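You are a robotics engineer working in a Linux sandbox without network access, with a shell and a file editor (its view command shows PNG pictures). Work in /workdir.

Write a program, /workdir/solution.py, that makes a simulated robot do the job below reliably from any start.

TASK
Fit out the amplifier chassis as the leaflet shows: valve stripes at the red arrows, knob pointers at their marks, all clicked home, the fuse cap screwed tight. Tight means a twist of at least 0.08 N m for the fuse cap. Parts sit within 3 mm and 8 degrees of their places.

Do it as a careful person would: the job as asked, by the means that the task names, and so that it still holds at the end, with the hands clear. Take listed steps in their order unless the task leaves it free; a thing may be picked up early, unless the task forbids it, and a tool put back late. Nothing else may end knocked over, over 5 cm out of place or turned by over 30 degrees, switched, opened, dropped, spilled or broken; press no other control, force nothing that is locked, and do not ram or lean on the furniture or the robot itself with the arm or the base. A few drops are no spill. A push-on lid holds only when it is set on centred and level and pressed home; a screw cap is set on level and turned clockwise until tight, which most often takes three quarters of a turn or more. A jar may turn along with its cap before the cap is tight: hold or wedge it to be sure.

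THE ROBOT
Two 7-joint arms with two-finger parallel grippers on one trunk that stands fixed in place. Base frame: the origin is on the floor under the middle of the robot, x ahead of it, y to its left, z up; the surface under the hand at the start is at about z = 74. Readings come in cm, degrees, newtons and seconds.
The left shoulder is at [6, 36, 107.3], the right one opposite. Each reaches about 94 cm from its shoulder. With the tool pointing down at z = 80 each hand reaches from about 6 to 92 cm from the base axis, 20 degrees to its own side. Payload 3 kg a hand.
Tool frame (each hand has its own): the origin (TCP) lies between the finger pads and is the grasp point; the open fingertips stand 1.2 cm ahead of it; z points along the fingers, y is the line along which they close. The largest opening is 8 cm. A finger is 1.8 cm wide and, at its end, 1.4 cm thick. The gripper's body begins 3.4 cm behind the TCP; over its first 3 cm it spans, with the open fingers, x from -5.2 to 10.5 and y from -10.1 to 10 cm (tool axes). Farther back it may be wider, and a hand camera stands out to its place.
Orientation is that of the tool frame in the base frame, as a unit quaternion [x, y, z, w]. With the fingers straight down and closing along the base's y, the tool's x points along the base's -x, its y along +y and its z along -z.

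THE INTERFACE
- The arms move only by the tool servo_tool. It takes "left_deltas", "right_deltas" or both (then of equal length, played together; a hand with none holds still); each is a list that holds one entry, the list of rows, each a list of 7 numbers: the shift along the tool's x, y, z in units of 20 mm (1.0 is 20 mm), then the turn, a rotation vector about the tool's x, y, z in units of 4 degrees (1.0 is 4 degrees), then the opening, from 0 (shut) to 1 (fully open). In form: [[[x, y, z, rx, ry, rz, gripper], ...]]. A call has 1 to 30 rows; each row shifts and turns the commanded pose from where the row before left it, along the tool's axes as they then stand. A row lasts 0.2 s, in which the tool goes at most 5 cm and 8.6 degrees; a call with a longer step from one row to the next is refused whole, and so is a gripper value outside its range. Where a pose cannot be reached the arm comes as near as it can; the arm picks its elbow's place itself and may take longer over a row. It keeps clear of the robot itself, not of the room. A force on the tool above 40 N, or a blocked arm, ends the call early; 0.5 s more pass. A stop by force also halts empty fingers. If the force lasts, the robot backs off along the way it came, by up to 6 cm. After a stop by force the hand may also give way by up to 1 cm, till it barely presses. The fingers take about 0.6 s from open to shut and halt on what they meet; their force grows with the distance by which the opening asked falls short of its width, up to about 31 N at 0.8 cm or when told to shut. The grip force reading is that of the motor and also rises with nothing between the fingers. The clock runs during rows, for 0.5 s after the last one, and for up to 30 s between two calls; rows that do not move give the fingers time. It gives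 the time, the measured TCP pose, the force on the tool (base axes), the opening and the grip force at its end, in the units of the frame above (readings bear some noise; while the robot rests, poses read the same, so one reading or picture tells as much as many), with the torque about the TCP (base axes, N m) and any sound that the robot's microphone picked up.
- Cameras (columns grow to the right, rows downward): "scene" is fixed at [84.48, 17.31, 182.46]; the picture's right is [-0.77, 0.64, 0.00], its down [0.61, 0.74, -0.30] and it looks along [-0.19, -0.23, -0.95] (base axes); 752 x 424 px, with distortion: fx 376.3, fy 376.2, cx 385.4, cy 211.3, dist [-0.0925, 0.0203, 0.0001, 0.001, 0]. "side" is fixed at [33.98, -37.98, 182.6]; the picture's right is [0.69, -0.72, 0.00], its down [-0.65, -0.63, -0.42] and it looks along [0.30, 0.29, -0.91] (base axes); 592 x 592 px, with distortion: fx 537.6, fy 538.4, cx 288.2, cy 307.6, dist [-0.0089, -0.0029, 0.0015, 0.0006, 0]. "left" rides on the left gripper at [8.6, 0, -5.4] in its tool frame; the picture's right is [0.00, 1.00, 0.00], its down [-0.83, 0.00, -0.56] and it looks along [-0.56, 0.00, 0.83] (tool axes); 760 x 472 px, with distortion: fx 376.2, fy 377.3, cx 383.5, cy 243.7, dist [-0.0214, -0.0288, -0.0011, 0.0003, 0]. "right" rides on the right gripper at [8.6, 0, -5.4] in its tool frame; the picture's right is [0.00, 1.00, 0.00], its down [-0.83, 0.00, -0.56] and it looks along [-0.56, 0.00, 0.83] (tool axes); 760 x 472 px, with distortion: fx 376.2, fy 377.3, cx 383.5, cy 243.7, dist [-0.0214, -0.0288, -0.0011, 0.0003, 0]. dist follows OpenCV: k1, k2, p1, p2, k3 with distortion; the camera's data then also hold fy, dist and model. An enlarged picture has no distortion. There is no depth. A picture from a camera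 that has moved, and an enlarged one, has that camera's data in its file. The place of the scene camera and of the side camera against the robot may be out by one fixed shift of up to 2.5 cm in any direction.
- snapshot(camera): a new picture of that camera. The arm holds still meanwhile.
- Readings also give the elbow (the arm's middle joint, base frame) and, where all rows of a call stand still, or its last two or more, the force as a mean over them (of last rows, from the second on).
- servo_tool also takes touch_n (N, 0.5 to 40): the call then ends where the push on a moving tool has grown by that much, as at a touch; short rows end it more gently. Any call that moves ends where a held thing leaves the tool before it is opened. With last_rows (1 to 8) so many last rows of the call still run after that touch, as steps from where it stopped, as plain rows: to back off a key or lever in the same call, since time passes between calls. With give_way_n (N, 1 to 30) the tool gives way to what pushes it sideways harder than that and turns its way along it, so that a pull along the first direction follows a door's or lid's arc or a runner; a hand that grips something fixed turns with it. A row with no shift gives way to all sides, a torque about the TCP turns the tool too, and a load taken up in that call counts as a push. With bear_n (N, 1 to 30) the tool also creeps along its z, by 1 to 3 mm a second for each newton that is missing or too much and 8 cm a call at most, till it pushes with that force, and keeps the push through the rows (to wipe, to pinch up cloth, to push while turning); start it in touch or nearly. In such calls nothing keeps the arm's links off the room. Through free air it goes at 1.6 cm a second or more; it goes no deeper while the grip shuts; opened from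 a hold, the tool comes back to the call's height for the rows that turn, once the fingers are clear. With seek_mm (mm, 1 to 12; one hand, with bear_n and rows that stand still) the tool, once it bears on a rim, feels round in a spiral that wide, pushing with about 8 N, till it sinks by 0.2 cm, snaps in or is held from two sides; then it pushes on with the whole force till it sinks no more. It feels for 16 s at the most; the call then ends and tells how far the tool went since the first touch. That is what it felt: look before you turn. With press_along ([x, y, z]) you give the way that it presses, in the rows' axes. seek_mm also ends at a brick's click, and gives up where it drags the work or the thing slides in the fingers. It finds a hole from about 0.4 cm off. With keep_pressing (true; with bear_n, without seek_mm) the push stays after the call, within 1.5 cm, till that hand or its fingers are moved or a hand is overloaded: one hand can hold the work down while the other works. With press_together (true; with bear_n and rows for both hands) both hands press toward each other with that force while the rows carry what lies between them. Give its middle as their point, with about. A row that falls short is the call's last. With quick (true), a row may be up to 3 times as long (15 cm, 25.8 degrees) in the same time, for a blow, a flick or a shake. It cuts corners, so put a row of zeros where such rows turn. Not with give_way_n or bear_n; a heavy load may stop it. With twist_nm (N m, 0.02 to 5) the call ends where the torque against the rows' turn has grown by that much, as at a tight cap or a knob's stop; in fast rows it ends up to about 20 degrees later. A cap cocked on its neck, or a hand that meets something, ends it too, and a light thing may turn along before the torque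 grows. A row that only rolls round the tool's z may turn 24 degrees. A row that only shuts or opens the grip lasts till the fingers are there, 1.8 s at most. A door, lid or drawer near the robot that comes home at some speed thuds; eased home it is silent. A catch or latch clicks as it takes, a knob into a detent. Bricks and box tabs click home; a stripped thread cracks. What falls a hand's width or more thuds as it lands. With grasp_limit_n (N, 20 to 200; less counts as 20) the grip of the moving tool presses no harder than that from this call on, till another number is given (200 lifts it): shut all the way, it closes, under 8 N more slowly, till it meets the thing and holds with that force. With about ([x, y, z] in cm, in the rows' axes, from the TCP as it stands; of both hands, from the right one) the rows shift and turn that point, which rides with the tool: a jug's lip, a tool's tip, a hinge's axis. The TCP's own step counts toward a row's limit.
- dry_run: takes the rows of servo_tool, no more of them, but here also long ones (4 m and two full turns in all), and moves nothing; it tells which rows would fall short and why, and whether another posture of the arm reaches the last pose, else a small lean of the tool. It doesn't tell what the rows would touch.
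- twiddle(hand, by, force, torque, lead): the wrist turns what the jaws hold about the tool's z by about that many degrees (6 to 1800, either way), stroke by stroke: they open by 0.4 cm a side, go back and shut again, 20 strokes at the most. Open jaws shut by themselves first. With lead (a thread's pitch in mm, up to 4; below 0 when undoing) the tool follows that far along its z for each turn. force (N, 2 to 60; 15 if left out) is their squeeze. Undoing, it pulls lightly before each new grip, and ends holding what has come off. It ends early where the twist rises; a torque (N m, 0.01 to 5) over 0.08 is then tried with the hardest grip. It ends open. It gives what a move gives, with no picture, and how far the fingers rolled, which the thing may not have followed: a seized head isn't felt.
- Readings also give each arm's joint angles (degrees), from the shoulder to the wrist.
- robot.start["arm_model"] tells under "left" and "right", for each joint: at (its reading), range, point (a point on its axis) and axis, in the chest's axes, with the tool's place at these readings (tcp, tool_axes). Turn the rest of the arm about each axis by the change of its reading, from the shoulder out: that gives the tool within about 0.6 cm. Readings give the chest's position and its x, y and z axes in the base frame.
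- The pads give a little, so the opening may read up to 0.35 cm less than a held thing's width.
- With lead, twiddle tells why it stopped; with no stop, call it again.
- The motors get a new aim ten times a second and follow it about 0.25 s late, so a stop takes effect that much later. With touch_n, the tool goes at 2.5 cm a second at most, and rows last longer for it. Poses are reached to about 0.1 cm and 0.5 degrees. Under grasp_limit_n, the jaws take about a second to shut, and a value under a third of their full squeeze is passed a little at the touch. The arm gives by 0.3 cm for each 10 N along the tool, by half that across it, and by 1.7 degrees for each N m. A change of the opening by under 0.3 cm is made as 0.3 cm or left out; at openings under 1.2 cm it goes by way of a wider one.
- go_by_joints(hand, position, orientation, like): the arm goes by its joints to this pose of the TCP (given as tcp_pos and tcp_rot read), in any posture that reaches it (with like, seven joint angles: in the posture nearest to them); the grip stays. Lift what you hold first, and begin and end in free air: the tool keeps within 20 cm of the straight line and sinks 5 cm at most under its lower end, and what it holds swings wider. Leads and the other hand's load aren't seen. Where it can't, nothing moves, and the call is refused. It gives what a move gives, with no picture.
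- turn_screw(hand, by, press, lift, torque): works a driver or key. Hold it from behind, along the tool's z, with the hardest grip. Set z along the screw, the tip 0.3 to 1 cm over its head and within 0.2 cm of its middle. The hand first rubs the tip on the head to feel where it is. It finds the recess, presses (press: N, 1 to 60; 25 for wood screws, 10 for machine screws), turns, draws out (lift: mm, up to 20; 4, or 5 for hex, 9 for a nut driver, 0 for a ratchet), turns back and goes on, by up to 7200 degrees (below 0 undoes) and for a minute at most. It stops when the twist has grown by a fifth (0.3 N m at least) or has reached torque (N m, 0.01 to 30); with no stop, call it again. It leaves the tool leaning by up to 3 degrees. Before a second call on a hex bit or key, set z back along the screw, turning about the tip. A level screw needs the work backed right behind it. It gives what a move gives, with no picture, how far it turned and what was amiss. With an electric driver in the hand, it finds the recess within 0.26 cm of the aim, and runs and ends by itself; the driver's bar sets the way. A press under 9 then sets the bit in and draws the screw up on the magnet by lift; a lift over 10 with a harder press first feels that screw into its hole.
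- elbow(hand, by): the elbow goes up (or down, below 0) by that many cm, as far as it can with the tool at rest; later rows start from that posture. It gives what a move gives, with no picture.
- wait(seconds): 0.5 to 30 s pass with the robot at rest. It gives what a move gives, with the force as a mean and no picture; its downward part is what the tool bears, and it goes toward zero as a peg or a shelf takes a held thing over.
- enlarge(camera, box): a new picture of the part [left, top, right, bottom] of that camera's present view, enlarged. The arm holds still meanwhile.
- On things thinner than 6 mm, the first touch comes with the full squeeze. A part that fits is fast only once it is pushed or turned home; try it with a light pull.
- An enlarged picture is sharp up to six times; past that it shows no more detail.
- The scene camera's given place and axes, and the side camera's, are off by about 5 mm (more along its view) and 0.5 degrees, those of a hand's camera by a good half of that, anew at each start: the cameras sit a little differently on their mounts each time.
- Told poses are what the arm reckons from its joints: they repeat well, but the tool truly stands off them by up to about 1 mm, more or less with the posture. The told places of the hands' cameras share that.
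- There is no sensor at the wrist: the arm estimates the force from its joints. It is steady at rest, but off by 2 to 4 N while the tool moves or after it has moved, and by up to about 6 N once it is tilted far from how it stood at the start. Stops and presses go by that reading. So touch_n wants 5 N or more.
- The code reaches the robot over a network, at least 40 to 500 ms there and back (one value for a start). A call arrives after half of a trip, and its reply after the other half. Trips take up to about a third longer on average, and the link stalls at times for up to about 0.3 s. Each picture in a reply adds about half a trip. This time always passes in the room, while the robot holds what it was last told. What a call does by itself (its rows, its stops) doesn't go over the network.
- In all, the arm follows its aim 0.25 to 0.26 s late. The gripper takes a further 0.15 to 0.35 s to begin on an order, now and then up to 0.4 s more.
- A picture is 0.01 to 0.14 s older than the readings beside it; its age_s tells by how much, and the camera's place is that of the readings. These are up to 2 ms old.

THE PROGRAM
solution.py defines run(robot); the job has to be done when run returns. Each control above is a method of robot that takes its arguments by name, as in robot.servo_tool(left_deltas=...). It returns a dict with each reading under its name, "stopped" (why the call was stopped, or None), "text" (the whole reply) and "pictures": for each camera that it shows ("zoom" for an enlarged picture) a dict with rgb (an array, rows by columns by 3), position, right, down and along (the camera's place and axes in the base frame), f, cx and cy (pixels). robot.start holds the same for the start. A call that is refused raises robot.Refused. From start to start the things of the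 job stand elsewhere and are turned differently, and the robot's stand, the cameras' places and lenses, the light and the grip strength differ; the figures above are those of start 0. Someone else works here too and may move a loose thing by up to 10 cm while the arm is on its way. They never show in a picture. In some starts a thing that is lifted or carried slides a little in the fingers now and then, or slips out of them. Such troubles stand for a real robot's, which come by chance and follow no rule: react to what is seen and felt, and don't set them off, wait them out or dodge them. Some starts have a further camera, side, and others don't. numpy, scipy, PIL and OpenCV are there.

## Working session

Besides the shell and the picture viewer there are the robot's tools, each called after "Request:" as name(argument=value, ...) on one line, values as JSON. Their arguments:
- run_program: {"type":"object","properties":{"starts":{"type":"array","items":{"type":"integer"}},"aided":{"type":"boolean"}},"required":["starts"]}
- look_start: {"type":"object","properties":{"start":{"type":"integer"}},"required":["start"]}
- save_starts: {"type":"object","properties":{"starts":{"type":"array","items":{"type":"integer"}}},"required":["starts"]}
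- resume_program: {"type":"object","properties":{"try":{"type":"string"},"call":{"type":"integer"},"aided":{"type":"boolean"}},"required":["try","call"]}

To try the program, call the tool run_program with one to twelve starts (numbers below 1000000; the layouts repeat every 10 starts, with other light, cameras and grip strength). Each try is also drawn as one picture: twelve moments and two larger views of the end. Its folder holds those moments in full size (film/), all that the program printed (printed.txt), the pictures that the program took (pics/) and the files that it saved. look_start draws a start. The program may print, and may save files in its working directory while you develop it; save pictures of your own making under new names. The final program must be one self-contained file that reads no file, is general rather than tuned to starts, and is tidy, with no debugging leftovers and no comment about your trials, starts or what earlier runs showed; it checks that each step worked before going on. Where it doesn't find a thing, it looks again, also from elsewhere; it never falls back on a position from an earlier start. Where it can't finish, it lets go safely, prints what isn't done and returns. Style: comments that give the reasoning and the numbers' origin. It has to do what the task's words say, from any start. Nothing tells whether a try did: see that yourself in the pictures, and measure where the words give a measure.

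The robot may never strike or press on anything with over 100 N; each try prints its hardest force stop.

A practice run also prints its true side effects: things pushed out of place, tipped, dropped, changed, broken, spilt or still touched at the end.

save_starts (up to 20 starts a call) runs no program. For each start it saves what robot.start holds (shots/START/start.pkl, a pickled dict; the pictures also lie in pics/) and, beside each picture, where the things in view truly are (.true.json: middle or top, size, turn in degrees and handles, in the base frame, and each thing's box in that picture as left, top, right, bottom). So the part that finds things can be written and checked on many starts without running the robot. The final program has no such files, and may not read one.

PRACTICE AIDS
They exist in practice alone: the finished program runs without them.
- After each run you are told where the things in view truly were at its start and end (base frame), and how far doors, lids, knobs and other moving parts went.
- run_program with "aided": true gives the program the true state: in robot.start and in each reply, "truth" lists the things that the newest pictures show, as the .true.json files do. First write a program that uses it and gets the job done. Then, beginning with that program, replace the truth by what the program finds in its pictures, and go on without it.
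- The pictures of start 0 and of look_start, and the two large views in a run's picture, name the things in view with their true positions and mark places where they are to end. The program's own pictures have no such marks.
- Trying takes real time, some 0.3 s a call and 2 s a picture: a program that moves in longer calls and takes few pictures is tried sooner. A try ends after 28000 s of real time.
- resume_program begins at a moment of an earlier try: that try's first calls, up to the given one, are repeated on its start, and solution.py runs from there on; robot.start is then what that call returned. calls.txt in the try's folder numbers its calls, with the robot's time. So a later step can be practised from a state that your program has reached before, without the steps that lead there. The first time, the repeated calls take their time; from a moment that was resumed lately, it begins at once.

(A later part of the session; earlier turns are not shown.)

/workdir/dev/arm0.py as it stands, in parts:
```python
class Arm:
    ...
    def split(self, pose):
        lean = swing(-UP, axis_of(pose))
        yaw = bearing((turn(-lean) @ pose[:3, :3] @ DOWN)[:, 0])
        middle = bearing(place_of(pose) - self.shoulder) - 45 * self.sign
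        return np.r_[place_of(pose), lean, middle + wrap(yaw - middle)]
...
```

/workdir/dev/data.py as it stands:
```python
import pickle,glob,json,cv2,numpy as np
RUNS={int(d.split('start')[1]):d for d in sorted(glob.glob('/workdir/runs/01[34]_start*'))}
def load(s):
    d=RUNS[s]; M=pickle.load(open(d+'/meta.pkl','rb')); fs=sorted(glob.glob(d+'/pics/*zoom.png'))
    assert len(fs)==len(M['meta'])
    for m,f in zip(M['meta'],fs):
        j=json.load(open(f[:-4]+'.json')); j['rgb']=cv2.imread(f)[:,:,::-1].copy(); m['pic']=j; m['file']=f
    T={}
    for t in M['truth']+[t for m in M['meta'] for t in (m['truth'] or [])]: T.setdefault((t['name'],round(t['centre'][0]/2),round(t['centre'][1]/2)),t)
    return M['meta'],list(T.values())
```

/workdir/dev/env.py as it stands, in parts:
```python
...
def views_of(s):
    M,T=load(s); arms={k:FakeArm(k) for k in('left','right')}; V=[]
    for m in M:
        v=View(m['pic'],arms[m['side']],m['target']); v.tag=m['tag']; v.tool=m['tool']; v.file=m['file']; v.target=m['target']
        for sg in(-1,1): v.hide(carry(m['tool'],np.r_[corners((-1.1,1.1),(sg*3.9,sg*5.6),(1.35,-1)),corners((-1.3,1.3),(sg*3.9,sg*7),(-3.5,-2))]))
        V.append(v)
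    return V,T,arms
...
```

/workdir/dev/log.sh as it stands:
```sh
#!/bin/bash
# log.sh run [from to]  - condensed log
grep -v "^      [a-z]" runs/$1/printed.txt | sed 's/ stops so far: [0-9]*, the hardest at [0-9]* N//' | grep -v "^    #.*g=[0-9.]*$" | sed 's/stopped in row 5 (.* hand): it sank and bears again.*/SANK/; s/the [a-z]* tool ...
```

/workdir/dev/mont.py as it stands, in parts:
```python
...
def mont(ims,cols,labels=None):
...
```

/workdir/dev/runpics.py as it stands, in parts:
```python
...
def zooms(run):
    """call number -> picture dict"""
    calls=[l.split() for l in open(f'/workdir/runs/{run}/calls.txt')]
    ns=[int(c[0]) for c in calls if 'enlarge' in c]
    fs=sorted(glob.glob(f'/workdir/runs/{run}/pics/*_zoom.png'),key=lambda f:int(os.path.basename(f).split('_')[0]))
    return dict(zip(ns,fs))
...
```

```bash
cd /workdir && W=170 dev/log.sh 016_start13 330 1110 | grep -v "^ chassis\|^ hover\|^ gripped\|TOUCH$" | sed 's/ moved \[[^]]*\]//; s/ wide \([0-9.]*\) \[[^]]*\] \[[^]]*\]/ w\1/; s/ at \[[^]]*\]//' | head -150
```

```text
 held #332 score 0.89 shift [-0.02 -0.02 -0.03] turn [-0. 0.1 -0. ] w0.90 | [55.0, -1.8, 78.5] tilt 1 yaw 1
 study #335-339 small valve views 2 score 0.94 [55.08 -1.74 76.97] tilt 0.0/-70 spin 11.2 | [55.0, -1.7, 76.8] tilt 0 yaw 101.0
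 move #339 left cost 1.4 lean 7/8 w 2.0 op 4.0 from [55.08 -1.74 78.62] to [74.77 -0.5 84.27] SEAT
 held #350 score 0.88 shift [-0.01 0. -0.01] turn [ 0. -0. -0.] w0.87 | [74.8, -0.8, 84.3] tilt 1 yaw -161.0
 #352 t=991 l {'touch_n': 33.0} p=[74.9, -0.6, 84.21] F=[-7.6, 3.2, 24.9] o=1.93 g=36.0 heard: snap
 press #352 ok True above -0.04 off [ 0.11 -0.09]
 study #355-361 small valve views 2 score 0.92 [74.96 -0.64 82.54] tilt 5.9/-42 spin 113.4 off seat [ 0.19 -0.14 -0.08] | [74.9, -0.7, 82.5] til
 move #361 right cost 1.4 lean 2/8 w 2.0 op 4.0 from [75.08 -0.75 84.18] to [74.77 -0.5 84.27] SEAT
 unwind #361 right [161.8, -61.3, -115.3, 77.9, -47.5, 60.6, -29.7]
 press #371 ok False above -0.18 off [-0.05 -0.02]
 study #374-376 small valve views 2 score 0.94 [74.79 -0.53 82.62] tilt 0.0/-136 spin 109.9 off seat [ 0.02 -0.03 -0.01] | [74.7, -0.5, 82.4] til
=== 6 screening can #376 t=1059 real=1709
 study #376-380 screening can views 2 score 0.87/0.74 [ 86.57 -31.01 78.17] tilt 0.0/164 spin -0.0 | [86.5, -31.0, 78.0] tilt 0 yaw -90.0
 move #380 right cost 7.1 lean 15/15 w 2.8 op 4.8 from [ 86.46 -30.95 80.71] to [74.64 11.44 85.34] SEAT
 held #388 score 0.52 shift [0.01 0.01 0. ] turn [ 0. 0. -0.] w0.90 | [74.5, 11.5, 89.7] tilt 0 yaw -36.0
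 #392 t=1114 r {'touch_n': 33.0} p=[74.78, 11.51, 85.17] F=[-4.3, -3.2, 18.1] o=2.67 g=35.9 heard: snap
 press #392 ok True above -0.14 off [0.09 0.07]
 study #395-401 screening can views 2 score 0.96/0.83 [74.81 11.54 82.8 ] tilt 0.0/81 spin 60.3 off seat [ 0.06 0.03 -0. ] | [74.7, 11.5, 82.7] t
=== 7 screening can #401 t=1138 real=1766
 study #401-407 screening can views 2 score 0.92/0.74 [ 86.54 -38.01 78.17] tilt 0.0/-168 spin -0.0 | [86.5, -38.0, 78.0] tilt 0 yaw -90.0
 move #407 right cost 5.7 lean 8/7 w 2.8 op 4.8 from [ 86.47 -38.01 80.72] to [74.7 5.47 85.36] SEAT
 held #415 score 0.69 shift [-0.02 -0.03 -0.02] turn [ 0. 0. -0.] w0.68 | [74.6, 5.5, 89.9] tilt 0 yaw -60.
 press #419 ok False above 0.75 off [0.55 0.2 ]
 #424 t=1225 r {'touch_n': 33.0} p=[74.87, 5.54, 85.36] F=[-6.5, -5.3, 23.9] o=2.71 g=36.0 heard: snap
 press #424 ok True above -0.06 off [0.01 0.03]
 study #427-433 screening can views 2 score 0.94/0.83 [74.8 5.51 82.81] tilt 0.0/-152 spin 30.2 off seat [ 0.03 0.01 -0. ] | [74.7, 5.5, 82.7] ti
=== 8 screening can #433 t=1250 real=1849
 study #433-441 screening can views 2 score 0.91/0.77 [ 80.95 -26.79 76.29] tilt 90.0/-180 spin 90.4 | [80.9, -26.8, 76.2] tilt 90 yaw -90.0
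 move #441 right cost 32.2 lean 10/0 w 2.8 op 3.6 from [ 80.91 -26.88 76.78] to [49.98 -0.04 76.01] 
 held #450 score 0.92 shift [-0.01 -0.04 -0.01] turn [0. 0. 0.] w0.94 | [49.9, -0.2, 77.0] tilt 90 yaw -32.0
 study #453-457 screening can views 2 score 0.97/0.83 [50.04 -0.19 75.5 ] tilt 89.8/-121 spin 149.0 | [49.9, -0.2, 75.3] tilt 90 yaw -31.0
 move #457 left cost 15.4 lean 45/45 w 2.8 op 4.8 from [48.82 -2.23 75.84] to [50.33 -0.14 79.76] 
 held #469 score 0.59 shift [-0.01 0. -0.01] turn [ 0. -0. -0.] w0.68 | [49.9, -0.3, 78.9] tilt 0 yaw -5.0
 study #472-477 screening can views 2 score 0.93/0.75 [50.03 -0.18 77.37] tilt 0.0/2 spin 36.1 | [49.9, -0.2, 77.2] tilt 0 yaw -5.0
 move #477 right cost 2.5 lean 8/7 w 2.8 op 4.8 from [50.03 -0.18 79.42] to [74.77 -0.49 84.87] SEAT
 held #490 score 0.56 shift [-0.01 0.02 -0. ] turn [ 0. -0. -0.] w0.85 | [74.8, -0.4, 90.0] tilt 0 yaw -152.0
 press #494 ok False above -0.05 off [0.17 0.19]
 press #499 ok False above 0.59 off [0.37 0.1 ]
 press #504 ok False above -0.26 off [0.17 0.12]
 #509 t=1520 r {'touch_n': 33.0} p=[74.81, -0.44, 84.47] F=[-5.6, -4.7, 20.7] o=2.65 g=36.4 heard: snap
 press #509 ok True above -0.31 off [ 0.1 -0.01]
 study #512-517 screening can views 2 score 0.94/0.81 [74.79 -0.48 82.82] tilt 0.0/154 spin -109.9 off seat [ 0.02 0.02 -0.01] | [74.7, -0.5, 82.7
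=== 9 filter capacitor #517 t=1543 real=2084
 study #517-525 filter capacitor views 2 score 0.91/0.54 [ 73.32 -23.39 76.67] tilt 90.0/-174 spin 94.6 | [73.3, -23.4, 76.6] tilt 90 yaw 96.0
 move #525 right cost 34.9 lean 18/15 w 3.5 op 5.5 from [ 73.45 -23.45 77.15] to [52.06 0.11 76.36] 
 held #534 score 0.78 shift [ 0.01 -0.04 0.02] turn [ 0. -0.1 -0. ] w0.83 | [52.0, 0.0, 77.2] tilt 90 yaw 150.
 study #537-541 filter capacitor views 2 score 0.90/0.57 [ 67.61 -24.19 76.69] tilt 89.9/-100 spin -10.3 | [67.6, -24.2, 76.6] tilt 90 yaw -10.0
 move #541 right cost 18.5 lean 45/45 w 3.5 op 5.5 from [ 67.24 -26.21 77.04] to [ 55.47 -13.63 79.08] 
Trouble: the filter capacitor isn't where it was.
found 18 #560 t=1687 real=2171 chassis [76.57 -1. 79.42] tilt 0.1/117 spin 0.1 holders 3
 study #560-565 filter capacitor views 2 score 0.95/0.57 [ 68.7 -30.41 76.69] tilt 90.0/-73 spin 16.7 | [68.6, -30.4, 76.6] tilt 90 yaw -163.0
 move #565 right cost 18.3 lean 45/45 w 3.5 op 5.5 from [ 69.3 -32.37 77.04] to [ 62.98 -32.31 79.88] 
 held #575 score 0.73 shift [ 0.01 -0.03 0.01] turn [ 0. -0. -0.] w0.79 | [62.8, -31.8, 79.1] tilt 0 yaw 4
 study #578-583 filter capacitor views 2 score 0.94/0.63 [ 62.91 -31.84 77.83] tilt 0.0/-134 spin -176.1 | [62.9, -31.8, 77.7] tilt 0 yaw 49.0
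 move #583 right cost 2.8 lean 7/7 w 3.5 op 5.5 from [ 62.97 -31.88 80.02] to [74.72 -6.84 84.63] SEAT
 held #592 score 0.85 shift [ 0.02 -0.01 0.03] turn [ 0. -0.1 -0. ] w0.88 | [74.7, -6.8, 85.0] tilt 0 yaw -55.
 #595 t=1793 r {'touch_n': 33.0} p=[74.98, -6.66, 84.61] F=[-7.1, -2.5, 30.0] o=3.4 g=36.2 heard: snap
 press #595 ok True above -0.06 off [0.21 0.13]
 study #598-600 filter capacitor views 2 score 0.67/0.64 [75.07 -6.61 82.43] tilt 0.0/166 spin 80.3 off seat [0.29 0.19 0. ] | [74.8, -6.7, 82.4] t
 move #600 right cost 3.7 lean 0/0 w 3.5 op 4.3 from [75.07 -6.61 84.63] to [74.77 -6.79 84.63] SEAT
 press #607 ok False above -0.06 off [0.12 0.12]
 study #610-616 filter capacitor views 2 score 0.62/0.65 [74.83 -6.77 82.43] tilt 0.0/164 spin 79.9 off seat [0.05 0.03 0. ] | [74.7, -6.8, 82.3]
=== 10 filter capacitor #616 t=1850 real=2277
 study #616-620 filter capacitor views 2 score 0.90/0.52 [52.07 -0.06 75.84] tilt 90.0/-120 spin -29.8 | [52.0, -0.1, 75.8] tilt 90 yaw 150.0
 move #620 left cost 15.9 lean 45/45 w 3.5 op 5.5 from [51.05 -1.85 76.19] to [52.12 0.33 79.08] 
 held #629 score 0.81 shift [-0.02 0.02 -0.03] turn [-0. 0. 0.] w0.76 | [52.0, -0.1, 78.6] tilt 0 yaw 86.0
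 study #632-636 filter capacitor views 2 score 0.83/0.60 [52.07 -0.09 77.03] tilt 0.0/37 spin 55.8 | [52.0, -0.1, 76.9] tilt 0 yaw 86.0
 move #636 right cost 2.6 lean 0/0 w 3.5 op 5.5 from [52.07 -0.09 79.23] to [ 74.78 -13.39 84.64] SEAT
 unwind #645 right [-100.2, -40.3, 138.5, 116.6, 42.5, 39.1, -35.7]
 held #650 score 0.88 shift [0. 0. 0.] turn [-0.1 -0. 0. ] w0.87 | [74.8, -13.6, 85.0] tilt 0 yaw 80.0
 #653 t=1962 r {'touch_n': 33.0} p=[75.0, -13.23, 84.66] F=[-7.5, -1.2, 26.8] o=3.38 g=35.3 heard: snap
 press #653 ok True above -0.06 off [0.13 0.1 ]
 study #656-658 filter capacitor views 2 score 0.67/0.68 [ 74.92 -13.32 82.44] tilt 0.0/61 spin 50.3 off seat [0.14 0.08 0. ] | [74.8, -13.4, 82.
=== 11 fuse #658 t=1973 real=2353
 study #658-663 fuse views 2 score 0.94 [ 76.09 -40.05 76.5 ] tilt 0.0/-69 spin -3.2 | [76.0, -40.0, 76.4] tilt 0 yaw -90.0
 move #663 right cost 4.8 lean 0/0 w 0.6 op 2.6 from [ 76.09 -40.05 77.9 ] to [ 68.98 -14.5 82.54] SEAT
 held #671 score 0.91 shift [-0.02 0.04 -0.02] turn [ 0. -0. -0.] w0.90 | [69.0, -14.5, 84.5] tilt 0 yaw -
 press #674 ok True above 0.36 off [0.04 0. ]
 study #677-680 fuse views 2 score 0.95 [ 69.07 -14.54 81.13] tilt 0.0/117 spin -1.3 off seat [ 0.08 -0.04 -0. ] | [69.0, -14.5, 81.0] tilt 0 ya
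=== 12 fuse cap #680 t=2027 real=2390
 study #680-685 fuse cap views 2 score 0.74/0.66 [ 62.58 -43.68 76. ] tilt 0.0/69 spin -4.8 
 move #685 right cost 5.2 lean 0/0 w 2.3 op 4.3 from [ 62.58 -43.68 77.28] to [ 68.98 -14.5 83.31] SEAT
 held #693 score 0.50 shift [ 0. 0.01 -0.01] turn [-0. 0. 0.] w0.54 
 press #696 ok True above 0.37 off [-0.06 0.02]
 #697 t=2077 r {'hand': 'right', 'by': 45.0, 'force': 15.0, 'torque': 0.15, 'lead': 1.5} p=[69.04, -14.59, 83.67] F=[1.2, 1.7, 1.0] o=3.55 g=0.0 fingers rolled: 45.0 stro
 #699 t=2086 r {'hand': 'right', 'by': 45.0, 'force': 15.0, 'torque': 0.15, 'lead': 1.5} p=[69.12, -14.59, 83.69] F=[0.0, 0.9, 1.1] o=3.59 g=0.0 fingers rolled: 45.0 stro
 #701 t=2095 r {'hand': 'right', 'by': 45.0, 'force': 15.0, 'torque': 0.15, 'lead': 1.5} p=[69.06, -14.53, 83.61] F=[1.5, -0.1, 0.5] o=3.61 g=0.0 fingers rolled: 45.0 str
 #703 t=2104 r {'hand': 'right', 'by': 45.0, 'force': 15.0, 'torque': 0.15, 'lead': 1.5} p=[69.01, -14.58, 83.62] F=[0.0, 0.7, 0.9] o=3.59 g=0.0 fingers rolled: 45.0 stro
 #705 t=2113 r {'hand': 'right', 'by': 45.0, 'force': 15.0, 'torque': 0.15, 'lead': 1.5} p=[69.07, -14.62, 83.64] F=[1.2, 0.8, 0.6] o=3.57 g=0.0 fingers rolled: 45.0 stro
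 #707 t=2122 r {'hand': 'right', 'by': 45.0, 'force': 15.0, 'torque': 0.15, 'lead': 1.5} p=[69.03, -14.53, 83.64] F=[0.9, 1.0, 0.5] o=3.59 g=0.1 fingers rolled: 45.0 stro
 #709 t=2131 r {'hand': 'right', 'by': 45.0, 'force': 15.0, 'torque': 0.15, 'lead': 1.5} p=[69.04, -14.55, 83.69] F=[1.0, 0.4, 0.9] o=3.61 g=0.0 fingers rolled: 45.0 stro
 #711 t=2140 r {'hand': 'right', 'by': 45.0, 'force': 15.0, 'torque': 0.15, 'lead': 1.5} p=[69.09, -14.6, 83.68] F=[1.0, 1.0, 1.4] o=3.59 g=0.1 fingers rolled: 45.0 strok
 #713 t=2149 r {'hand': 'right', 'by': 45.0, 'force': 15.0, 'torque': 0.15, 'lead': 1.5} p=[69.11, -14.55, 83.63] F=[0.1, 1.9, 1.1] o=3.57 g=0.1 fingers rolled: 45.0 stro
 #715 t=2157 r {'hand': 'right', 'by': 45.0, 'force': 15.0, 'torque': 0.15, 'lead': 1.5} p=[69.06, -14.49, 83.63] F=[0.1, 0.1, 0.3] o=3.59 g=0.1 fingers rolled: 45.0 stro
 #717 t=2166 r {'hand': 'right', 'by': 45.0, 'force': 15.0, 'torque': 0.15, 'lead': 1.5} p=[69.04, -14.55, 83.66] F=[0.2, 1.3, 1.1] o=3.61 g=0.1 fingers rolled: 45.0 stro
 #719 t=2175 r {'hand': 'right', 'by': 45.0, 'force': 15.0, 'torque': 0.15, 'lead': 1.5} p=[68.97, -14.49, 83.59] F=[-0.2, 1.4, 1.8] o=3.59 g=0.0 fingers rolled: 45.0 str
 #721 t=2184 r {'hand': 'right', 'by': 45.0, 'force': 15.0, 'torque': 0.15, 'lead': 1.5} p=[69.05, -14.53, 83.6] F=[0.5, -0.1, 1.3] o=3.57 g=0.0 fingers rolled: 45.0 stro
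 #723 t=2193 r {'hand': 'right', 'by': 45.0, 'force': 15.0, 'torque': 0.15, 'lead': 1.5} p=[69.01, -14.57, 83.64] F=[-0.3, 0.8, 0.9] o=3.59 g=0.1 fingers rolled: 45.0 str
 #725 t=2202 r {'hand': 'right', 'by': 45.0, 'force': 15.0, 'torque': 0.15, 'lead': 1.5} p=[69.16, -14.55, 83.65] F=[0.1, 0.7, -0.4] o=3.61 g=0.0 fingers rolled: 45.0 str
 #727 t=2211 r {'hand': 'right', 'by': 45.0, 'force': 15.0, 'torque': 0.15, 'lead': 1.5} p=[69.02, -14.58, 83.65] F=[0.3, 1.5, 0.7] o=3.59 g=0.0 fingers rolled: 45.0 stro
 #729 t=2229 r {'hand': 'right', 'by': 45.0, 'force': 15.0, 'torque': 0.15, 'lead': 1.5} p=[69.04, -14.53, 83.66] F=[-1.8, 0.4, 0.7] o=3.59 g=0.0 fingers rolled: 29.0 str
 #731 t=2243 r {'hand': 'right', 'by': 45.0, 'force': 15.0, 'torque': 0.15, 'lead': 1.5} p=[69.1, -14.5, 83.67] F=[1.0, 0.7, 0.4] o=3.57 g=0.1 fingers rolled: 2.0 strokes
=== 13 red knob #734 t=2246 real=2559
 study #734-738 red knob views 2 score 0.94/0.69 [ 68.98 -36.68 75.82] tilt 0.0/121 spin -106.8 marked True | [68.9, -36.7, 75.7] tilt 0 yaw 161.0
 move #738 right cost 6.1 lean 8/8 w 2.3 op 4.3 from [ 68.98 -36.68 76.42] to [69.26 12. 81.3 ] SEAT
 held #747 score 0.93 shift [0.02 0. 0.02] turn [0. 0. 0.] w0.96 | [69.3, 12.0, 82.9] tilt 0 yaw -95.0
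 #749 t=2289 r {'touch_n': 33.0} p=[69.21, 12.01, 81.1] F=[-13.9, -7.4, 23.9] o=2.18 g=36.1 heard: snap
 press #749 ok True above -0.24 off [-0.01 -0.04]
 study #752-755 red knob views 2 score 0.97/0.69 [69.31 12.02 80.7 ] tilt 0.0/-98 spin -3.3 marked True off seat [0.05 0.02 0. ] | [69.3, 12.0, 80.
=== 14 blue knob #755 t=2302 real=2596
 study #755-761 blue knob views 2 score 0.89/0.65 [67.12 22.02 75.82] tilt 0.0/-134 spin -24.3 marked True | [67.0, 22.0, 75.7] tilt 0 yaw -115.0
 move #761 left cost 8.7 lean 8/8 w 2.3 op 3.1 from [67.12 22.02 76.42] to [69.26 6.7 81.31] SEAT
 held #769 score 0.83 shift [-0.02 -0.01 -0.02] turn [ 0. 0. -0.] w0.85 | [69.1, 6.6, 83.0] tilt 1 yaw -90.0
 press #771 ok False above 0.17 off [ 0.22 -0.02]
 press #774 ok False above 0.12 off [ 0.05 -0.05]
 press #777 ok False above 0.05 off [ 0.08 -0.11]
 press #780 ok False above -0.04 off [ 0.18 -0.11]
 press #784 ok False above 0.80 off [ 0.15 -0.01]
 press #788 ok False above -0.13 off [0.16 0.11]
 press #792 ok False above -0.16 off [0.04 0.11]
 press #796 ok False above 0.42 off [ 0.09 -0.05]
 press #799 ok False above 0.12 off [ 0.09 -0.22]
 press #803 ok False above 0.84 off [ 0.14 -0.02]
 press #806 ok False above 0.85 off [ 0.14 -0.08]
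 press #810 ok False above 0.86 off [ 0.1 -0.1]
 press #813 ok False above 0.86 off [0.18 0.02]
 press #817 ok False above 0.83 off [0.17 0.03]
 press #820 ok False above 0.78 off [ 0.15 -0.08]
 press #823 ok False above 0.10 off [0.12 0.17]
 press #826 ok False above 0.12 off [0.03 0.06]
Trouble: the blue knob didn't go into its seat.
 held #829 score 0.54 shift [ 0. -0.01 0.01] turn [-0. -0. 0.] w0.90 | [55.2, 11.8, 76.7] tilt 15 yaw 147.0
 study #832-837 blue knob views 2 score 0.92/0.63 [55.22 11.66 75.02] tilt 0.0/-166 spin -122.2 marked True | [55.1, 11.6, 74.9] tilt 0 yaw 148.0
 move #837 right cost 6.1 lean 0/0 w 2.3 op 3.1 from [55.22 11.66 75.62] to [69.26 6.7 81.31] SEAT
 held #847 score 0.45 shift [0. 0. 0.01] turn [ 0. -0. 0.] w0.50 | [69.3, 6.6, 82.9] tilt 0 yaw -90.0
 #849 t=2566 r {'touch_n': 33.0} p=[69.44, 6.68, 81.08] F=[-7.9, -7.2, 24.4] o=2.16 g=35.4 heard: snap
 press #849 ok True above -0.27 off [ 0.12 -0.01]
 study #852-854 blue knob views 2 score 0.68/0.49 [69.33 6.7 80.71] tilt 0.0/-116 spin 11.3 marked True off seat [0.06 0.01 0. ] | [69.3, 6.7, 80.
 move #854 right cost 7.3 lean 8/8 w 2.3 op 3.1 from [69.33 6.7 80.91] to [69.26 6.69 80.91] SEAT
 press #861 ok False above -0.03 off [-0.02 0.01]
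 study #864-866 blue knob views 2 score 0.81/0.58 [69.35 6.7 80.71] tilt 0.0/-118 spin 10.9 marked True off seat [ 0.09 0. -0. ] | [69.3, 6.7, 80
 move #866 right cost 7.3 lean 8/8 w 2.3 op 3.1 from [69.35 6.7 80.91] to [69.26 6.69 80.91] SEAT
 #872 t=2624 r p=[69.27, 6.73, 80.9] F=[1.0, -0.1, 4.0] o=2.18 g=35.8 heard: pop
 #873 t=2628 r {'touch_n': 33.0} p=[69.32, 6.7, 80.77] F=[-7.7, -9.2, 29.4] o=2.18 g=35.9 heard: snap
 press #873 ok True above -0.02 off [0.07 0. ]
 study #876-878 blue knob views 2 score 0.83/0.59 [69.36 6.71 80.71] tilt 0.0/-145 spin 6.7 marked True off seat [0.1 0.01 0. ] | [69.3, 6.7, 80.6]
 move #878 right cost 7.3 lean 8/8 w 2.3 op 3.1 from [69.36 6.71 80.91] to [69.26 6.69 80.91] SEAT
 press #885 ok False above -0.01 off [ 0.06 -0.01]
 study #888-890 blue knob views 2 score 0.91/0.66 [69.36 6.68 80.71] tilt 0.0/-127 spin 7.6 marked True off seat [ 0.1 -0.02 -0. ] | [69.3, 6.7, 80
 move #890 right cost 7.3 lean 8/8 w 2.3 op 3.1 from [69.36 6.68 80.91] to [69.26 6.69 80.91] SEAT
```

```bash
cd /workdir && W=190 dev/log.sh 016_start15 483 515 | head -30; ls runs/016_start15/*.jpg | tr '\n' ' ' | sed 's/runs.016_start15.//g'
```

```text
=== 11 fuse #483 t=1399 real=1995
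 study #483-488 fuse views 2 score 0.97 [ 71.31 -30.3 76.27] tilt 18.7/142 spin 2.6 moved [ 0.37 -0.25 -0.09] | [71.0, -30.0, 76.4] tilt 0 yaw -90.0
 move #488 right cost 7.4 lean 11/7 w 0.6 op 2.6 from [ 70.89 -29.96 78.09] to [63.92 -4.61 82.89] SEAT
 hover #491 score 0.55 shift [-0.01 0.02 -0. ]
 gripped #494 o=0.49 hold [0.16 0. 1.91]
 held #497 score 0.53 shift [0.01 0.04 0.02] turn [ 0. -0. -0.] wide 0.93 [-0.07 0.14 -0.25] [ 1. -21.5 -0.1] at [63.89 -4.52 84.4 ] | [63.6, -4.4, 84.6] tilt 19 yaw -103.0
 chassis #497 n 72 (([ 0.06, -0.02, -0.01]), 0.87)
 #499 t=1441 r {'touch_n': 7.0} p=[64.02, -4.7, 84.86] F=[-2.7, 0.7, 0.6] o=0.49 g=42.6 TOUCH
 press #499 ok False above 1.94 off [-0. -0.09]
 #502 t=1446 r {'touch_n': 7.0} p=[64.16, -4.61, 84.85] F=[-1.8, 1.0, 1.0] o=0.49 g=43.4 TOUCH
 press #502 ok False above 1.93 off [0.02 0. ]
 #505 t=1451 r {'touch_n': 7.0} p=[64.1, -4.54, 84.85] F=[-2.1, 0.0, 0.8] o=0.49 g=42.6 TOUCH
 press #505 ok False above 1.93 off [ 0.02 -0.03]
 #508 t=1456 r {'touch_n': 7.0} p=[63.98, -4.47, 84.85] F=[-3.4, 0.1, 0.6] o=0.49 g=42.9 TOUCH
 press #508 ok False above 1.93 off [0.02 0.04]
 #511 t=1461 r {'touch_n': 7.0} p=[63.85, -4.61, 84.87] F=[-1.4, 0.9, 0.9] o=0.49 g=43.2 TOUCH
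 press #511 ok False above 1.95 off [-0.05 0. ]
 #514 t=1466 r {'touch_n': 7.0} p=[63.95, -4.7, 84.87] F=[-2.9, 0.5, 1.9] o=0.49 g=43.4 TOUCH
 press #514 ok False above 1.95 off [-0.01 0.02]
o0097_held.jpg o0110_hover.jpg o0118_held.jpg o0136_held.jpg o0157_held.jpg o0177_held.jpg o0198_held.jpg o0219_held.jpg o0239_held.jpg o0259_held.jpg o0276_held.jpg o0303_held.jpg o0320_held.jpg o0343_held.jpg o0368_held.jpg o0398_held.jpg o0414_held.jpg o0443_held.jpg o0459_held.jpg o0475_held.jpg o0491_hover.jpg o0497_held.jpg o0551_held.jpg o0561_hover.jpg o0580_hover.jpg o0599_hover.jpg o0618_hover.jpg o0639_hover.jpg o0658_hover.jpg o0677_hover.jpg o0696_hover.jpg o0717_hover.jpg o0721_study0.jpg o0721_study1.jpg 
```

```bash
cd /workdir && W=250 dev/log.sh 016_start13 845 1130 | grep  "study\|===\|Trouble\|heard" | sed 's/ moved \[[^]]*\]//; s/ views 2//; s/ tilt 0.0\/[-0-9]*//; s/marked True//' | head -48; grep "held #\(388\|415\|469\|490\|693\|847\)" runs/016_start13/printed.txt | sed 's/  */ /g'; cat dev/runpics.py dev/mont.py
```

```text
 #849 t=2566 r {'touch_n': 33.0} p=[69.44, 6.68, 81.08] F=[-7.9, -7.2, 24.4] o=2.16 g=35.4 heard: snap
 study #852-854 blue knob score 0.68/0.49 [69.33 6.7 80.71] spin 11.3  off seat [0.06 0.01 0. ] | [69.3, 6.7, 80.6] tilt 0 yaw -84.0
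 study #864-866 blue knob score 0.81/0.58 [69.35 6.7 80.71] spin 10.9  off seat [ 0.09 0. -0. ] | [69.3, 6.7, 80.6] tilt 0 yaw -84.0
 #872 t=2624 r p=[69.27, 6.73, 80.9] F=[1.0, -0.1, 4.0] o=2.18 g=35.8 heard: pop
 #873 t=2628 r {'touch_n': 33.0} p=[69.32, 6.7, 80.77] F=[-7.7, -9.2, 29.4] o=2.18 g=35.9 heard: snap
 study #876-878 blue knob score 0.83/0.59 [69.36 6.71 80.71] spin 6.7  off seat [0.1 0.01 0. ] | [69.3, 6.7, 80.6] tilt 0 yaw -87.0
 study #888-890 blue knob score 0.91/0.66 [69.36 6.68 80.71] spin 7.6  off seat [ 0.1 -0.02 -0. ] | [69.3, 6.7, 80.6] tilt 0 yaw -87.0
 #896 t=2686 r p=[69.25, 6.65, 80.92] F=[0.6, 0.5, 0.5] o=2.23 g=36.2 heard: pop
 #897 t=2690 r {'touch_n': 33.0} p=[69.29, 6.68, 80.91] F=[-4.5, -6.3, 24.6] o=2.23 g=36.1 heard: snap
 study #900-902 blue knob score 0.90/0.65 [69.39 6.7 80.71] spin 0.9  off seat [0.12 0.01 0. ] | [69.3, 6.7, 80.6] tilt 0 yaw -94.0
=== 15 green knob #902 t=2702 real=2931
 study #902-910 green knob score 0.91/0.67 [65.45 39.29 75.82] spin -15.5  | [65.4, 39.3, 75.7] tilt 0 yaw -107.0
Trouble: the green knob didn't go into its seat.
 study #979-984 green knob score 0.94/0.65 [54.99 -3.72 75.02] spin 34.7  | [54.9, -3.8, 74.9] tilt 0 yaw -54.0
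 #994 t=2946 l {'touch_n': 33.0} p=[69.61, 1.42, 81.08] F=[-4.4, 2.7, 26.3] o=2.23 g=35.9 heard: snap
 study #997-999 green knob score 0.96/0.68 [69.41 1.44 80.72] spin -2.7  off seat [ 0.14 0.05 -0. ] | [69.4, 1.4, 80.6] tilt 0 yaw -89.0
=== 16 yellow knob #999 t=2957 real=3151
 study #999-1006 yellow knob score 0.95/0.71 [ 54.31 -26.55 75.02] spin -176.1  
 #1017 t=3010 r {'touch_n': 33.0} p=[69.37, -3.93, 81.67] F=[-8.5, -2.5, 24.5] o=2.16 g=36.2 heard: snap
 study #1020-1022 yellow knob score 0.92/0.65 [69.38 -3.93 80.72] spin -8.2  off seat [ 0.1 -0.03 -0. ] 
 #1031 t=3048 l p=[69.41, -3.88, 80.97] F=[6.2, 0.1, 1.7] o=2.21 g=35.9 heard: pop
 #1032 t=3052 l {'touch_n': 33.0} p=[69.4, -3.88, 80.96] F=[0.4, 7.3, 24.8] o=2.21 g=36.8 heard: snap
 study #1035-1037 yellow knob score 0.94/0.66 [69.42 -3.85 80.72] spin -2.6  off seat [ 0.14 0.06 -0. ] 
=== 17 white knob #1037 t=3062 real=3209
 study #1037-1041 white knob score 0.94/0.63 [66.4 26.19 75.82] spin -111.3  
 #1053 t=3110 l {'touch_n': 33.0} p=[69.52, -9.19, 81.07] F=[-8.8, 7.6, 24.6] o=2.18 g=35.9 heard: snap
 study #1056-1058 white knob score 0.81/0.65 [69.41 -9.14 80.73] spin -3.2  off seat [ 0.13 0.07 -0. ] 
 study #1058-1062 red knob score 0.95/0.66 [69.44 12.03 80.7 ] spin -7.3  off seat [ 0.19 0.04 -0. ] | [69.4, 12.0, 80.6] tilt 0 yaw -96.0
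 study #1062-1066 screening can score 0.90/0.71 [74.97 11.46 82.8 ] spin 60.3 off seat [ 0.22 -0.04 -0. ] | [74.9, 11.5, 82.7] tilt 0 yaw -38.0
 study #1066-1070 output valve score 0.90 [82.36 11.47 84.41] spin 179.8  off seat [ 0.2 -0.04 -0. ] | [82.3, 11.4, 84.3] tilt 0 yaw -91.0
 study #1070-1074 blue knob score 0.97/0.64 [69.44 6.74 80.71] spin -4.5  off seat [ 0.18 0.04 -0. ] | [69.4, 6.7, 80.6] tilt 0 yaw -94.0
 study #1074-1079 screening can score 0.93/0.78 [74.94 5.51 82.81] spin 30.2 off seat [ 0.18 0. -0. ] | [74.9, 5.5, 82.7] tilt 0 yaw -60.0
 study #1079-1084 green knob score 0.95/0.66 [69.47 1.43 80.72] spin -0.4  off seat [ 0.2 0.03 -0. ] | [69.4, 1.4, 80.6] tilt 0 yaw -89.0
 study #1084-1088 screening can score 0.92/0.77 [74.95 -0.51 82.82] spin -109.9 off seat [ 0.18 -0.01 -0. ] | [74.9, -0.5, 82.7] tilt 0 yaw -155.0
 study #1088-1095 rectifier valve score 0.73 [82.31 -1.55 83.62] spin 179.5  off seat [ 0.14 -0.06 -0.01] | [82.3, -1.6, 83.5] tilt 1 yaw -90.0
 study #1095-1100 yellow knob score 0.99/0.66 [69.42 -3.92 80.72] spin -0.5  off seat [ 0.15 -0.02 -0. ] 
 study #1100-1105 filter capacitor score 0.59/0.62 [74.94 -6.87 82.43] spin 76.6 off seat [ 0.17 -0.07 -0. ] | [74.8, -6.9, 82.3] tilt 0 yaw -57.0
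 study #1105-1110 white knob score 0.91/0.65 [69.4 -9.24 80.73] spin 0.8  off seat [ 0.12 -0.03 -0. ] 
 study #1110-1115 filter capacitor score 0.66/0.68 [ 75.1 -13.35 82.44] spin 48.1 off seat [ 0.31 0.05 -0. ] | [74.9, -13.4, 82.3] tilt 1 yaw 80.0
=== 1 output valve #1115 t=3281 real=3321
 study #1115-1122 output valve score 0.82 [96.87 23.17 75.69] tilt 91.3/-93 spin -3.7 | [96.8, 23.1, 75.6] tilt 91 yaw 176.0
Trouble: the output valve can't be taken.
 study #1122-1126 output valve score 0.79 [96.92 23.18 75.69] tilt 91.4/-93 spin -4.0 | [96.8, 23.1, 75.6] tilt 91 yaw 176.0
Trouble: the output valve can't be taken.
 study #1126-1129 output valve score 0.83 [96.88 23.17 75.7 ] tilt 91.4/-93 spin -3.8 | [96.8, 23.1, 75.6] tilt 91 yaw 176.0
Trouble: the output valve can't be taken.
 study #1129-1133 output valve score 0.79 [96.89 23.18 75.7 ] tilt 91.4/-93 spin -4.0 | [96.8, 23.1, 75.6] tilt 91 yaw 176.0
Trouble: the output valve can't be taken.
 held #388 score 0.52 shift [0.01 0.01 0. ] turn [ 0. 0. -0.] wide 0.90 [ 0.12 -0.1 0.6 ] [ 3.6 14.6 -0.9] at [74.62 11.52 89.93] | truth screening can [74.5, 11.5, 89.7] tilt 0 yaw -36.0
 held #415 score 0.69 shift [-0.02 -0.03 -0.02] turn [ 0. 0. -0.] wide 0.68 [-0.05 -0.04 -0.05] [ 0.1 -0.6 -0. ] at [74.68 5.51 89.98] | truth screening can [74.6, 5.5, 89.9] tilt 0 yaw -60.0
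 held #469 score 0.59 shift [-0.01 0. -0.01] turn [ 0. -0. -0.] wide 0.68 [-0.23 -0.1 0.33] [-1.7 2.5 1.7] at [50.01 -0.21 78.92] | truth screening can [49.9, -0.3, 78.9] tilt 0 yaw -5.0
 held #490 score 0.56 shift [-0.01 0.02 -0. ] turn [ 0. -0. -0.] wide 0.85 [-0.22 0. 0.95] [ 5.8 20.7 -0.7] at [74.68 -0.46 90.14] | truth screening can [74.8, -0.4, 90.0] tilt 0 yaw -152.0
 held #693 score 0.50 shift [ 0. 0.01 -0.01] turn [-0. 0. 0.] wide 0.54 [ 0.22 0.09 -0.28] [ 5. 2.6 -0. ] at [ 69.16 -14.47 85.13] 
 held #847 score 0.45 shift [0. 0. 0.01] turn [ 0. -0. 0.] wide 0.50 [-0.81 0.05 0.54] [-3.5 -1.3 -0. ] at [69.28 6.68 83.04] | truth blue pointer knob [69.3, 6.6, 82.9] tilt 0 yaw -90.0
exec(open("/workdir/dev/env.py").read())
import json,re
def zooms(run):
    """call number -> picture dict"""
    calls=[l.split() for l in open(f'/workdir/runs/{run}/calls.txt')]
    ns=[int(c[0]) for c in calls if 'enlarge' in c]
    fs=sorted(glob.glob(f'/workdir/runs/{run}/pics/*_zoom.png'),key=lambda f:int(os.path.basename(f).split('_')[0]))
    return dict(zip(ns,fs))
def pic(f):
    d=json.load(open(f[:-3]+'json')); d['rgb']=cv2.imread(f)[:,:,::-1].copy(); return d
#!/usr/bin/env python3
"""mont.py out cols scale files..."""
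import sys,cv2,numpy as np,os
def mont(ims,cols,labels=None):
    h=max(i.shape[0] for i in ims);w=max(i.shape[1] for i in ims)
    rows=(len(ims)+cols-1)//cols
    out=np.zeros((rows*h,cols*w,3),np.uint8)
    for k,i in enumerate(ims):
        if i.ndim==2: i=cv2.cvtColor(i,cv2.COLOR_GRAY2BGR)
        y,x=k//cols*h,k%cols*w
        out[y:y+i.shape[0],x:x+i.shape[1]]=i
        if labels: cv2.putText(out,labels[k],(x+3,y+14),0,0.45,(0,255,255),1)
    return out
if __name__=='__main__':
    out,cols,sc=sys.argv[1],int(sys.argv[2]),float(sys.argv[3]); fs=sys.argv[4:]
    ims=[cv2.imread(f) for f in fs]
    if sc!=1: ims=[cv2.resize(i,None,fx=sc,fy=sc,interpolation=cv2.INTER_AREA) for i in ims]
    cv2.imwrite(out,mont(ims,cols,[os.path.basename(f)[:-4] for f in fs]))
```

```bash
cd /workdir && cat > dev/show.py <<'EOF'
"""show.py run cols scale n n n ... : montage of the zooms at these calls (or o-files by name)"""
exec(open('/workdir/dev/runpics.py').read())
run,cols,sc=sys.argv[1],int(sys.argv[2]),float(sys.argv[3]); Z=zooms(run); ims=[];L=[]
for a in sys.argv[4:]:
    if '-' in a: fs=[(n,Z[n]) for n in Z if int(a.split('-')[0])<=n<=int(a.split('-')[1])]
    elif a[0]=='o': fs=[(a,f) for f in sorted(glob.glob(f'/workdir/runs/{run}/o{int(a[1:]):04d}_*.jpg'))]
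    else: fs=[(a,Z[int(a)])]
    for n,f in fs: ims.append(cv2.resize(cv2.imread(f),None,fx=sc,fy=sc,interpolation=cv2.INTER_AREA)); L.append(str(n))
cv2.imwrite('/workdir/pics/a.png',mont(ims,cols,L))
EOF
python3 dev/show.py 016_start15 3 0.62 484-488 o491 o497 574-578 && cp pics/a.png pics/b.png && python3 dev/show.py 016_start13 3 0.62 o388 o490 o847 852-854 o769 753-755 
```

```text
(no output)
```

View /workdir/pics/b.png

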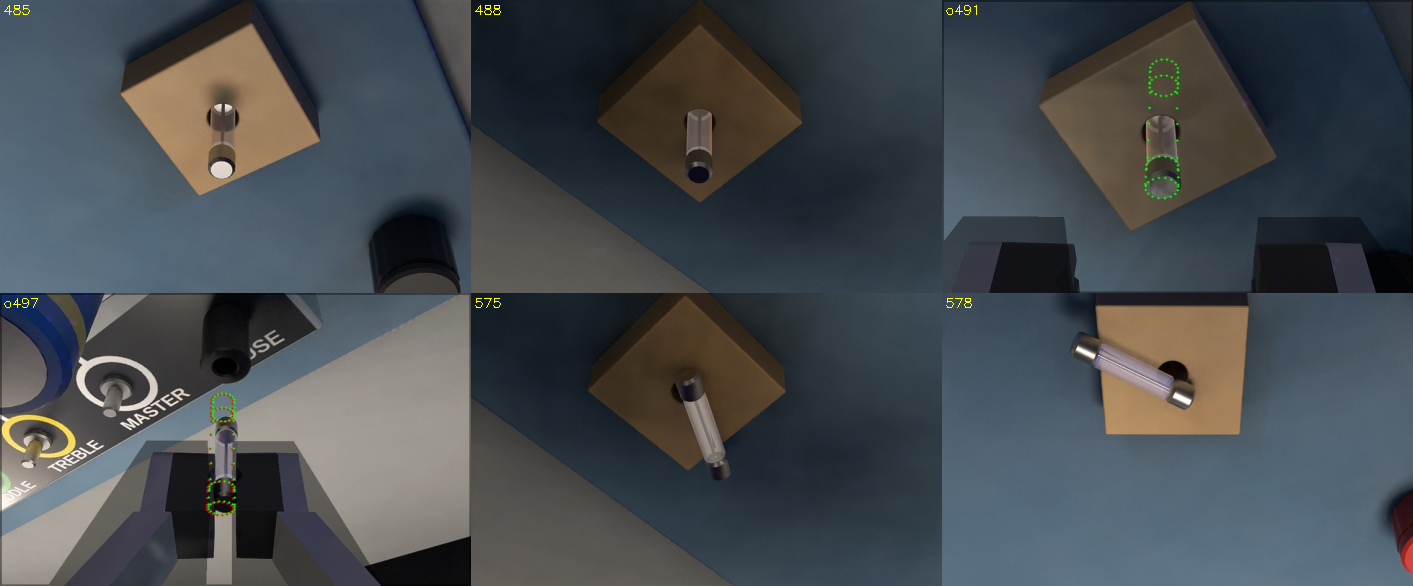

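View /workdir/pics/a.png

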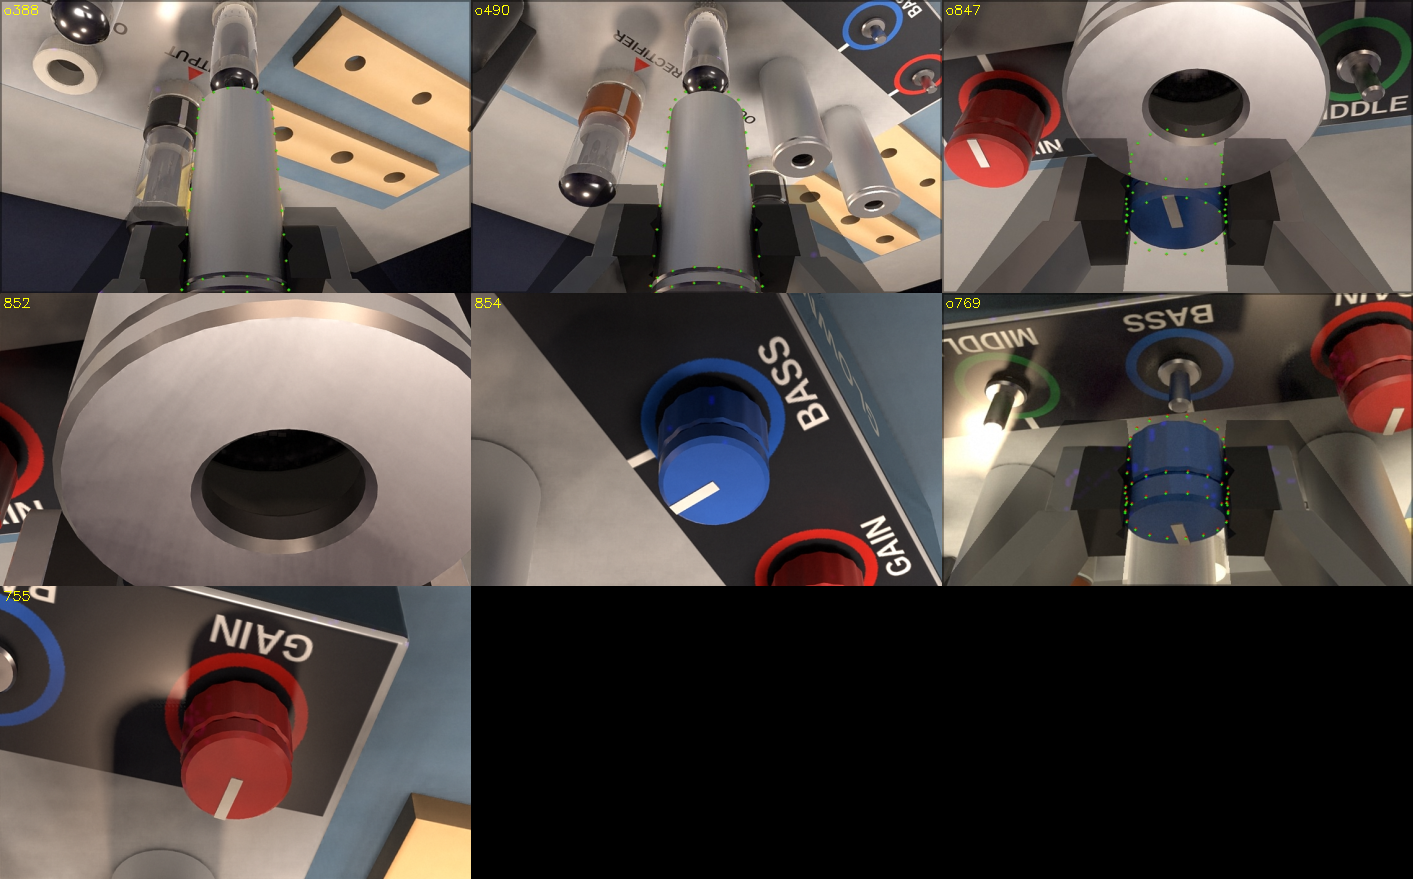

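```bash
cd /workdir && ls dev; cat > dev/prof.py <<'EOF'
exec(open("/workdir/dev/env.py").read())
import cProfile,pstats,resource
cv2.setNumThreads(1)
s=int(sys.argv[1]); t0=time.process_time(); V,T,arms=views_of(s); print('views',len(V),time.process_time()-t0, sorted(set(str(v.tag) for v in V)))
EOF
export OMP_NUM_THREADS=1; python3 dev/prof.py 3; sed -n 1,60p dev/t.py
```

```text
arm0.py
base.py
cal0.py
ch.pkl
ch2.pkl
ch3.pkl
collect.py
data.py
devtail.py
env.py
inst.pkl
io_.py
log.sh
look.py
m_ch.py
m_ch2.py
m_ch3.py
m_f.py
m_p.py
meas.py
mont.py
plan_t.py
prof.py
prof2.py
prof3.py
runpics.py
show.py
sub.py
t.py
t2.py
world0.pkl
world1.pkl
world11.pkl
world14.pkl
world17.pkl
world2.pkl
world3.pkl
world4.pkl
world5.pkl
world6.pkl
world7.pkl
world8.pkl
world9.pkl
views 38 1.8554553670000002 ['cal', 'survey', 'wide']
exec(open("/workdir/dev/env.py").read())
import pickle
np.set_printoptions(precision=1,suppress=True,linewidth=200)
for s in map(int,sys.argv[1:]):
    t0=time.time()
    V,T,arms=views_of(s); C=np.array([t['centre'] for t in T if 'chassis' in t['name']][0]); C[2]=79.3
    ch=calibrate([v for v in V if v.tag=='cal'],frame(place=C),list(arms.values()))
    B=Bench(ch); S=[v for v in V if v.tag=='survey']
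    B.find_furniture(S+[v for v in V if v.tag=='wide']); t1=time.time()
    F=B.find_parts(S,[q.kind for q in SEATS],place_of(ch)+[-4,-3,0],(27,52))
    print('\nstart',s,round(t1-t0),round(time.time()-t1),len(F),len(B.holders))
    for p in F:
        t=min(T,key=lambda t:norm(p.place-t['centre'])); ok=norm(p.place-t["centre"])<0.2 and abs(p.tilt-t['tilt'])<8 and t['name'][:3] in (p.kind.name[:3],'gla')
        if (not ok and (p.tilt>1 or p.kind.name[:4] not in ("yell","whit","fuse"))) or p.score<0.6: print('  ',p.kind.name.ljust(17),round(p.score,2),p.place-C,round(p.tilt),round(float(bearing(axis_of(p.pose)))),*((t['name'],t['tilt'],p.place-t['centre']) if norm(p.place-t['centre'])<1.5 else ()))
    W=[q.kind for q in SEATS]; [W.remove(p.kind) for p in F]; print('   missing',[k.name for k in W],'rest',{k:(float(round(a,2)),b) for k,(a,b) in B.rest.items() if a>0.35})
    pickle.dump((ch,[(p.kind.name,p.pose) for p in F],B.ground,B.fixed,B.bare,[(HOLDERS.index(h),p) for h,p in B.holders],B.leaflet),open(f'/workdir/dev/world{s}.pkl','wb'))
```

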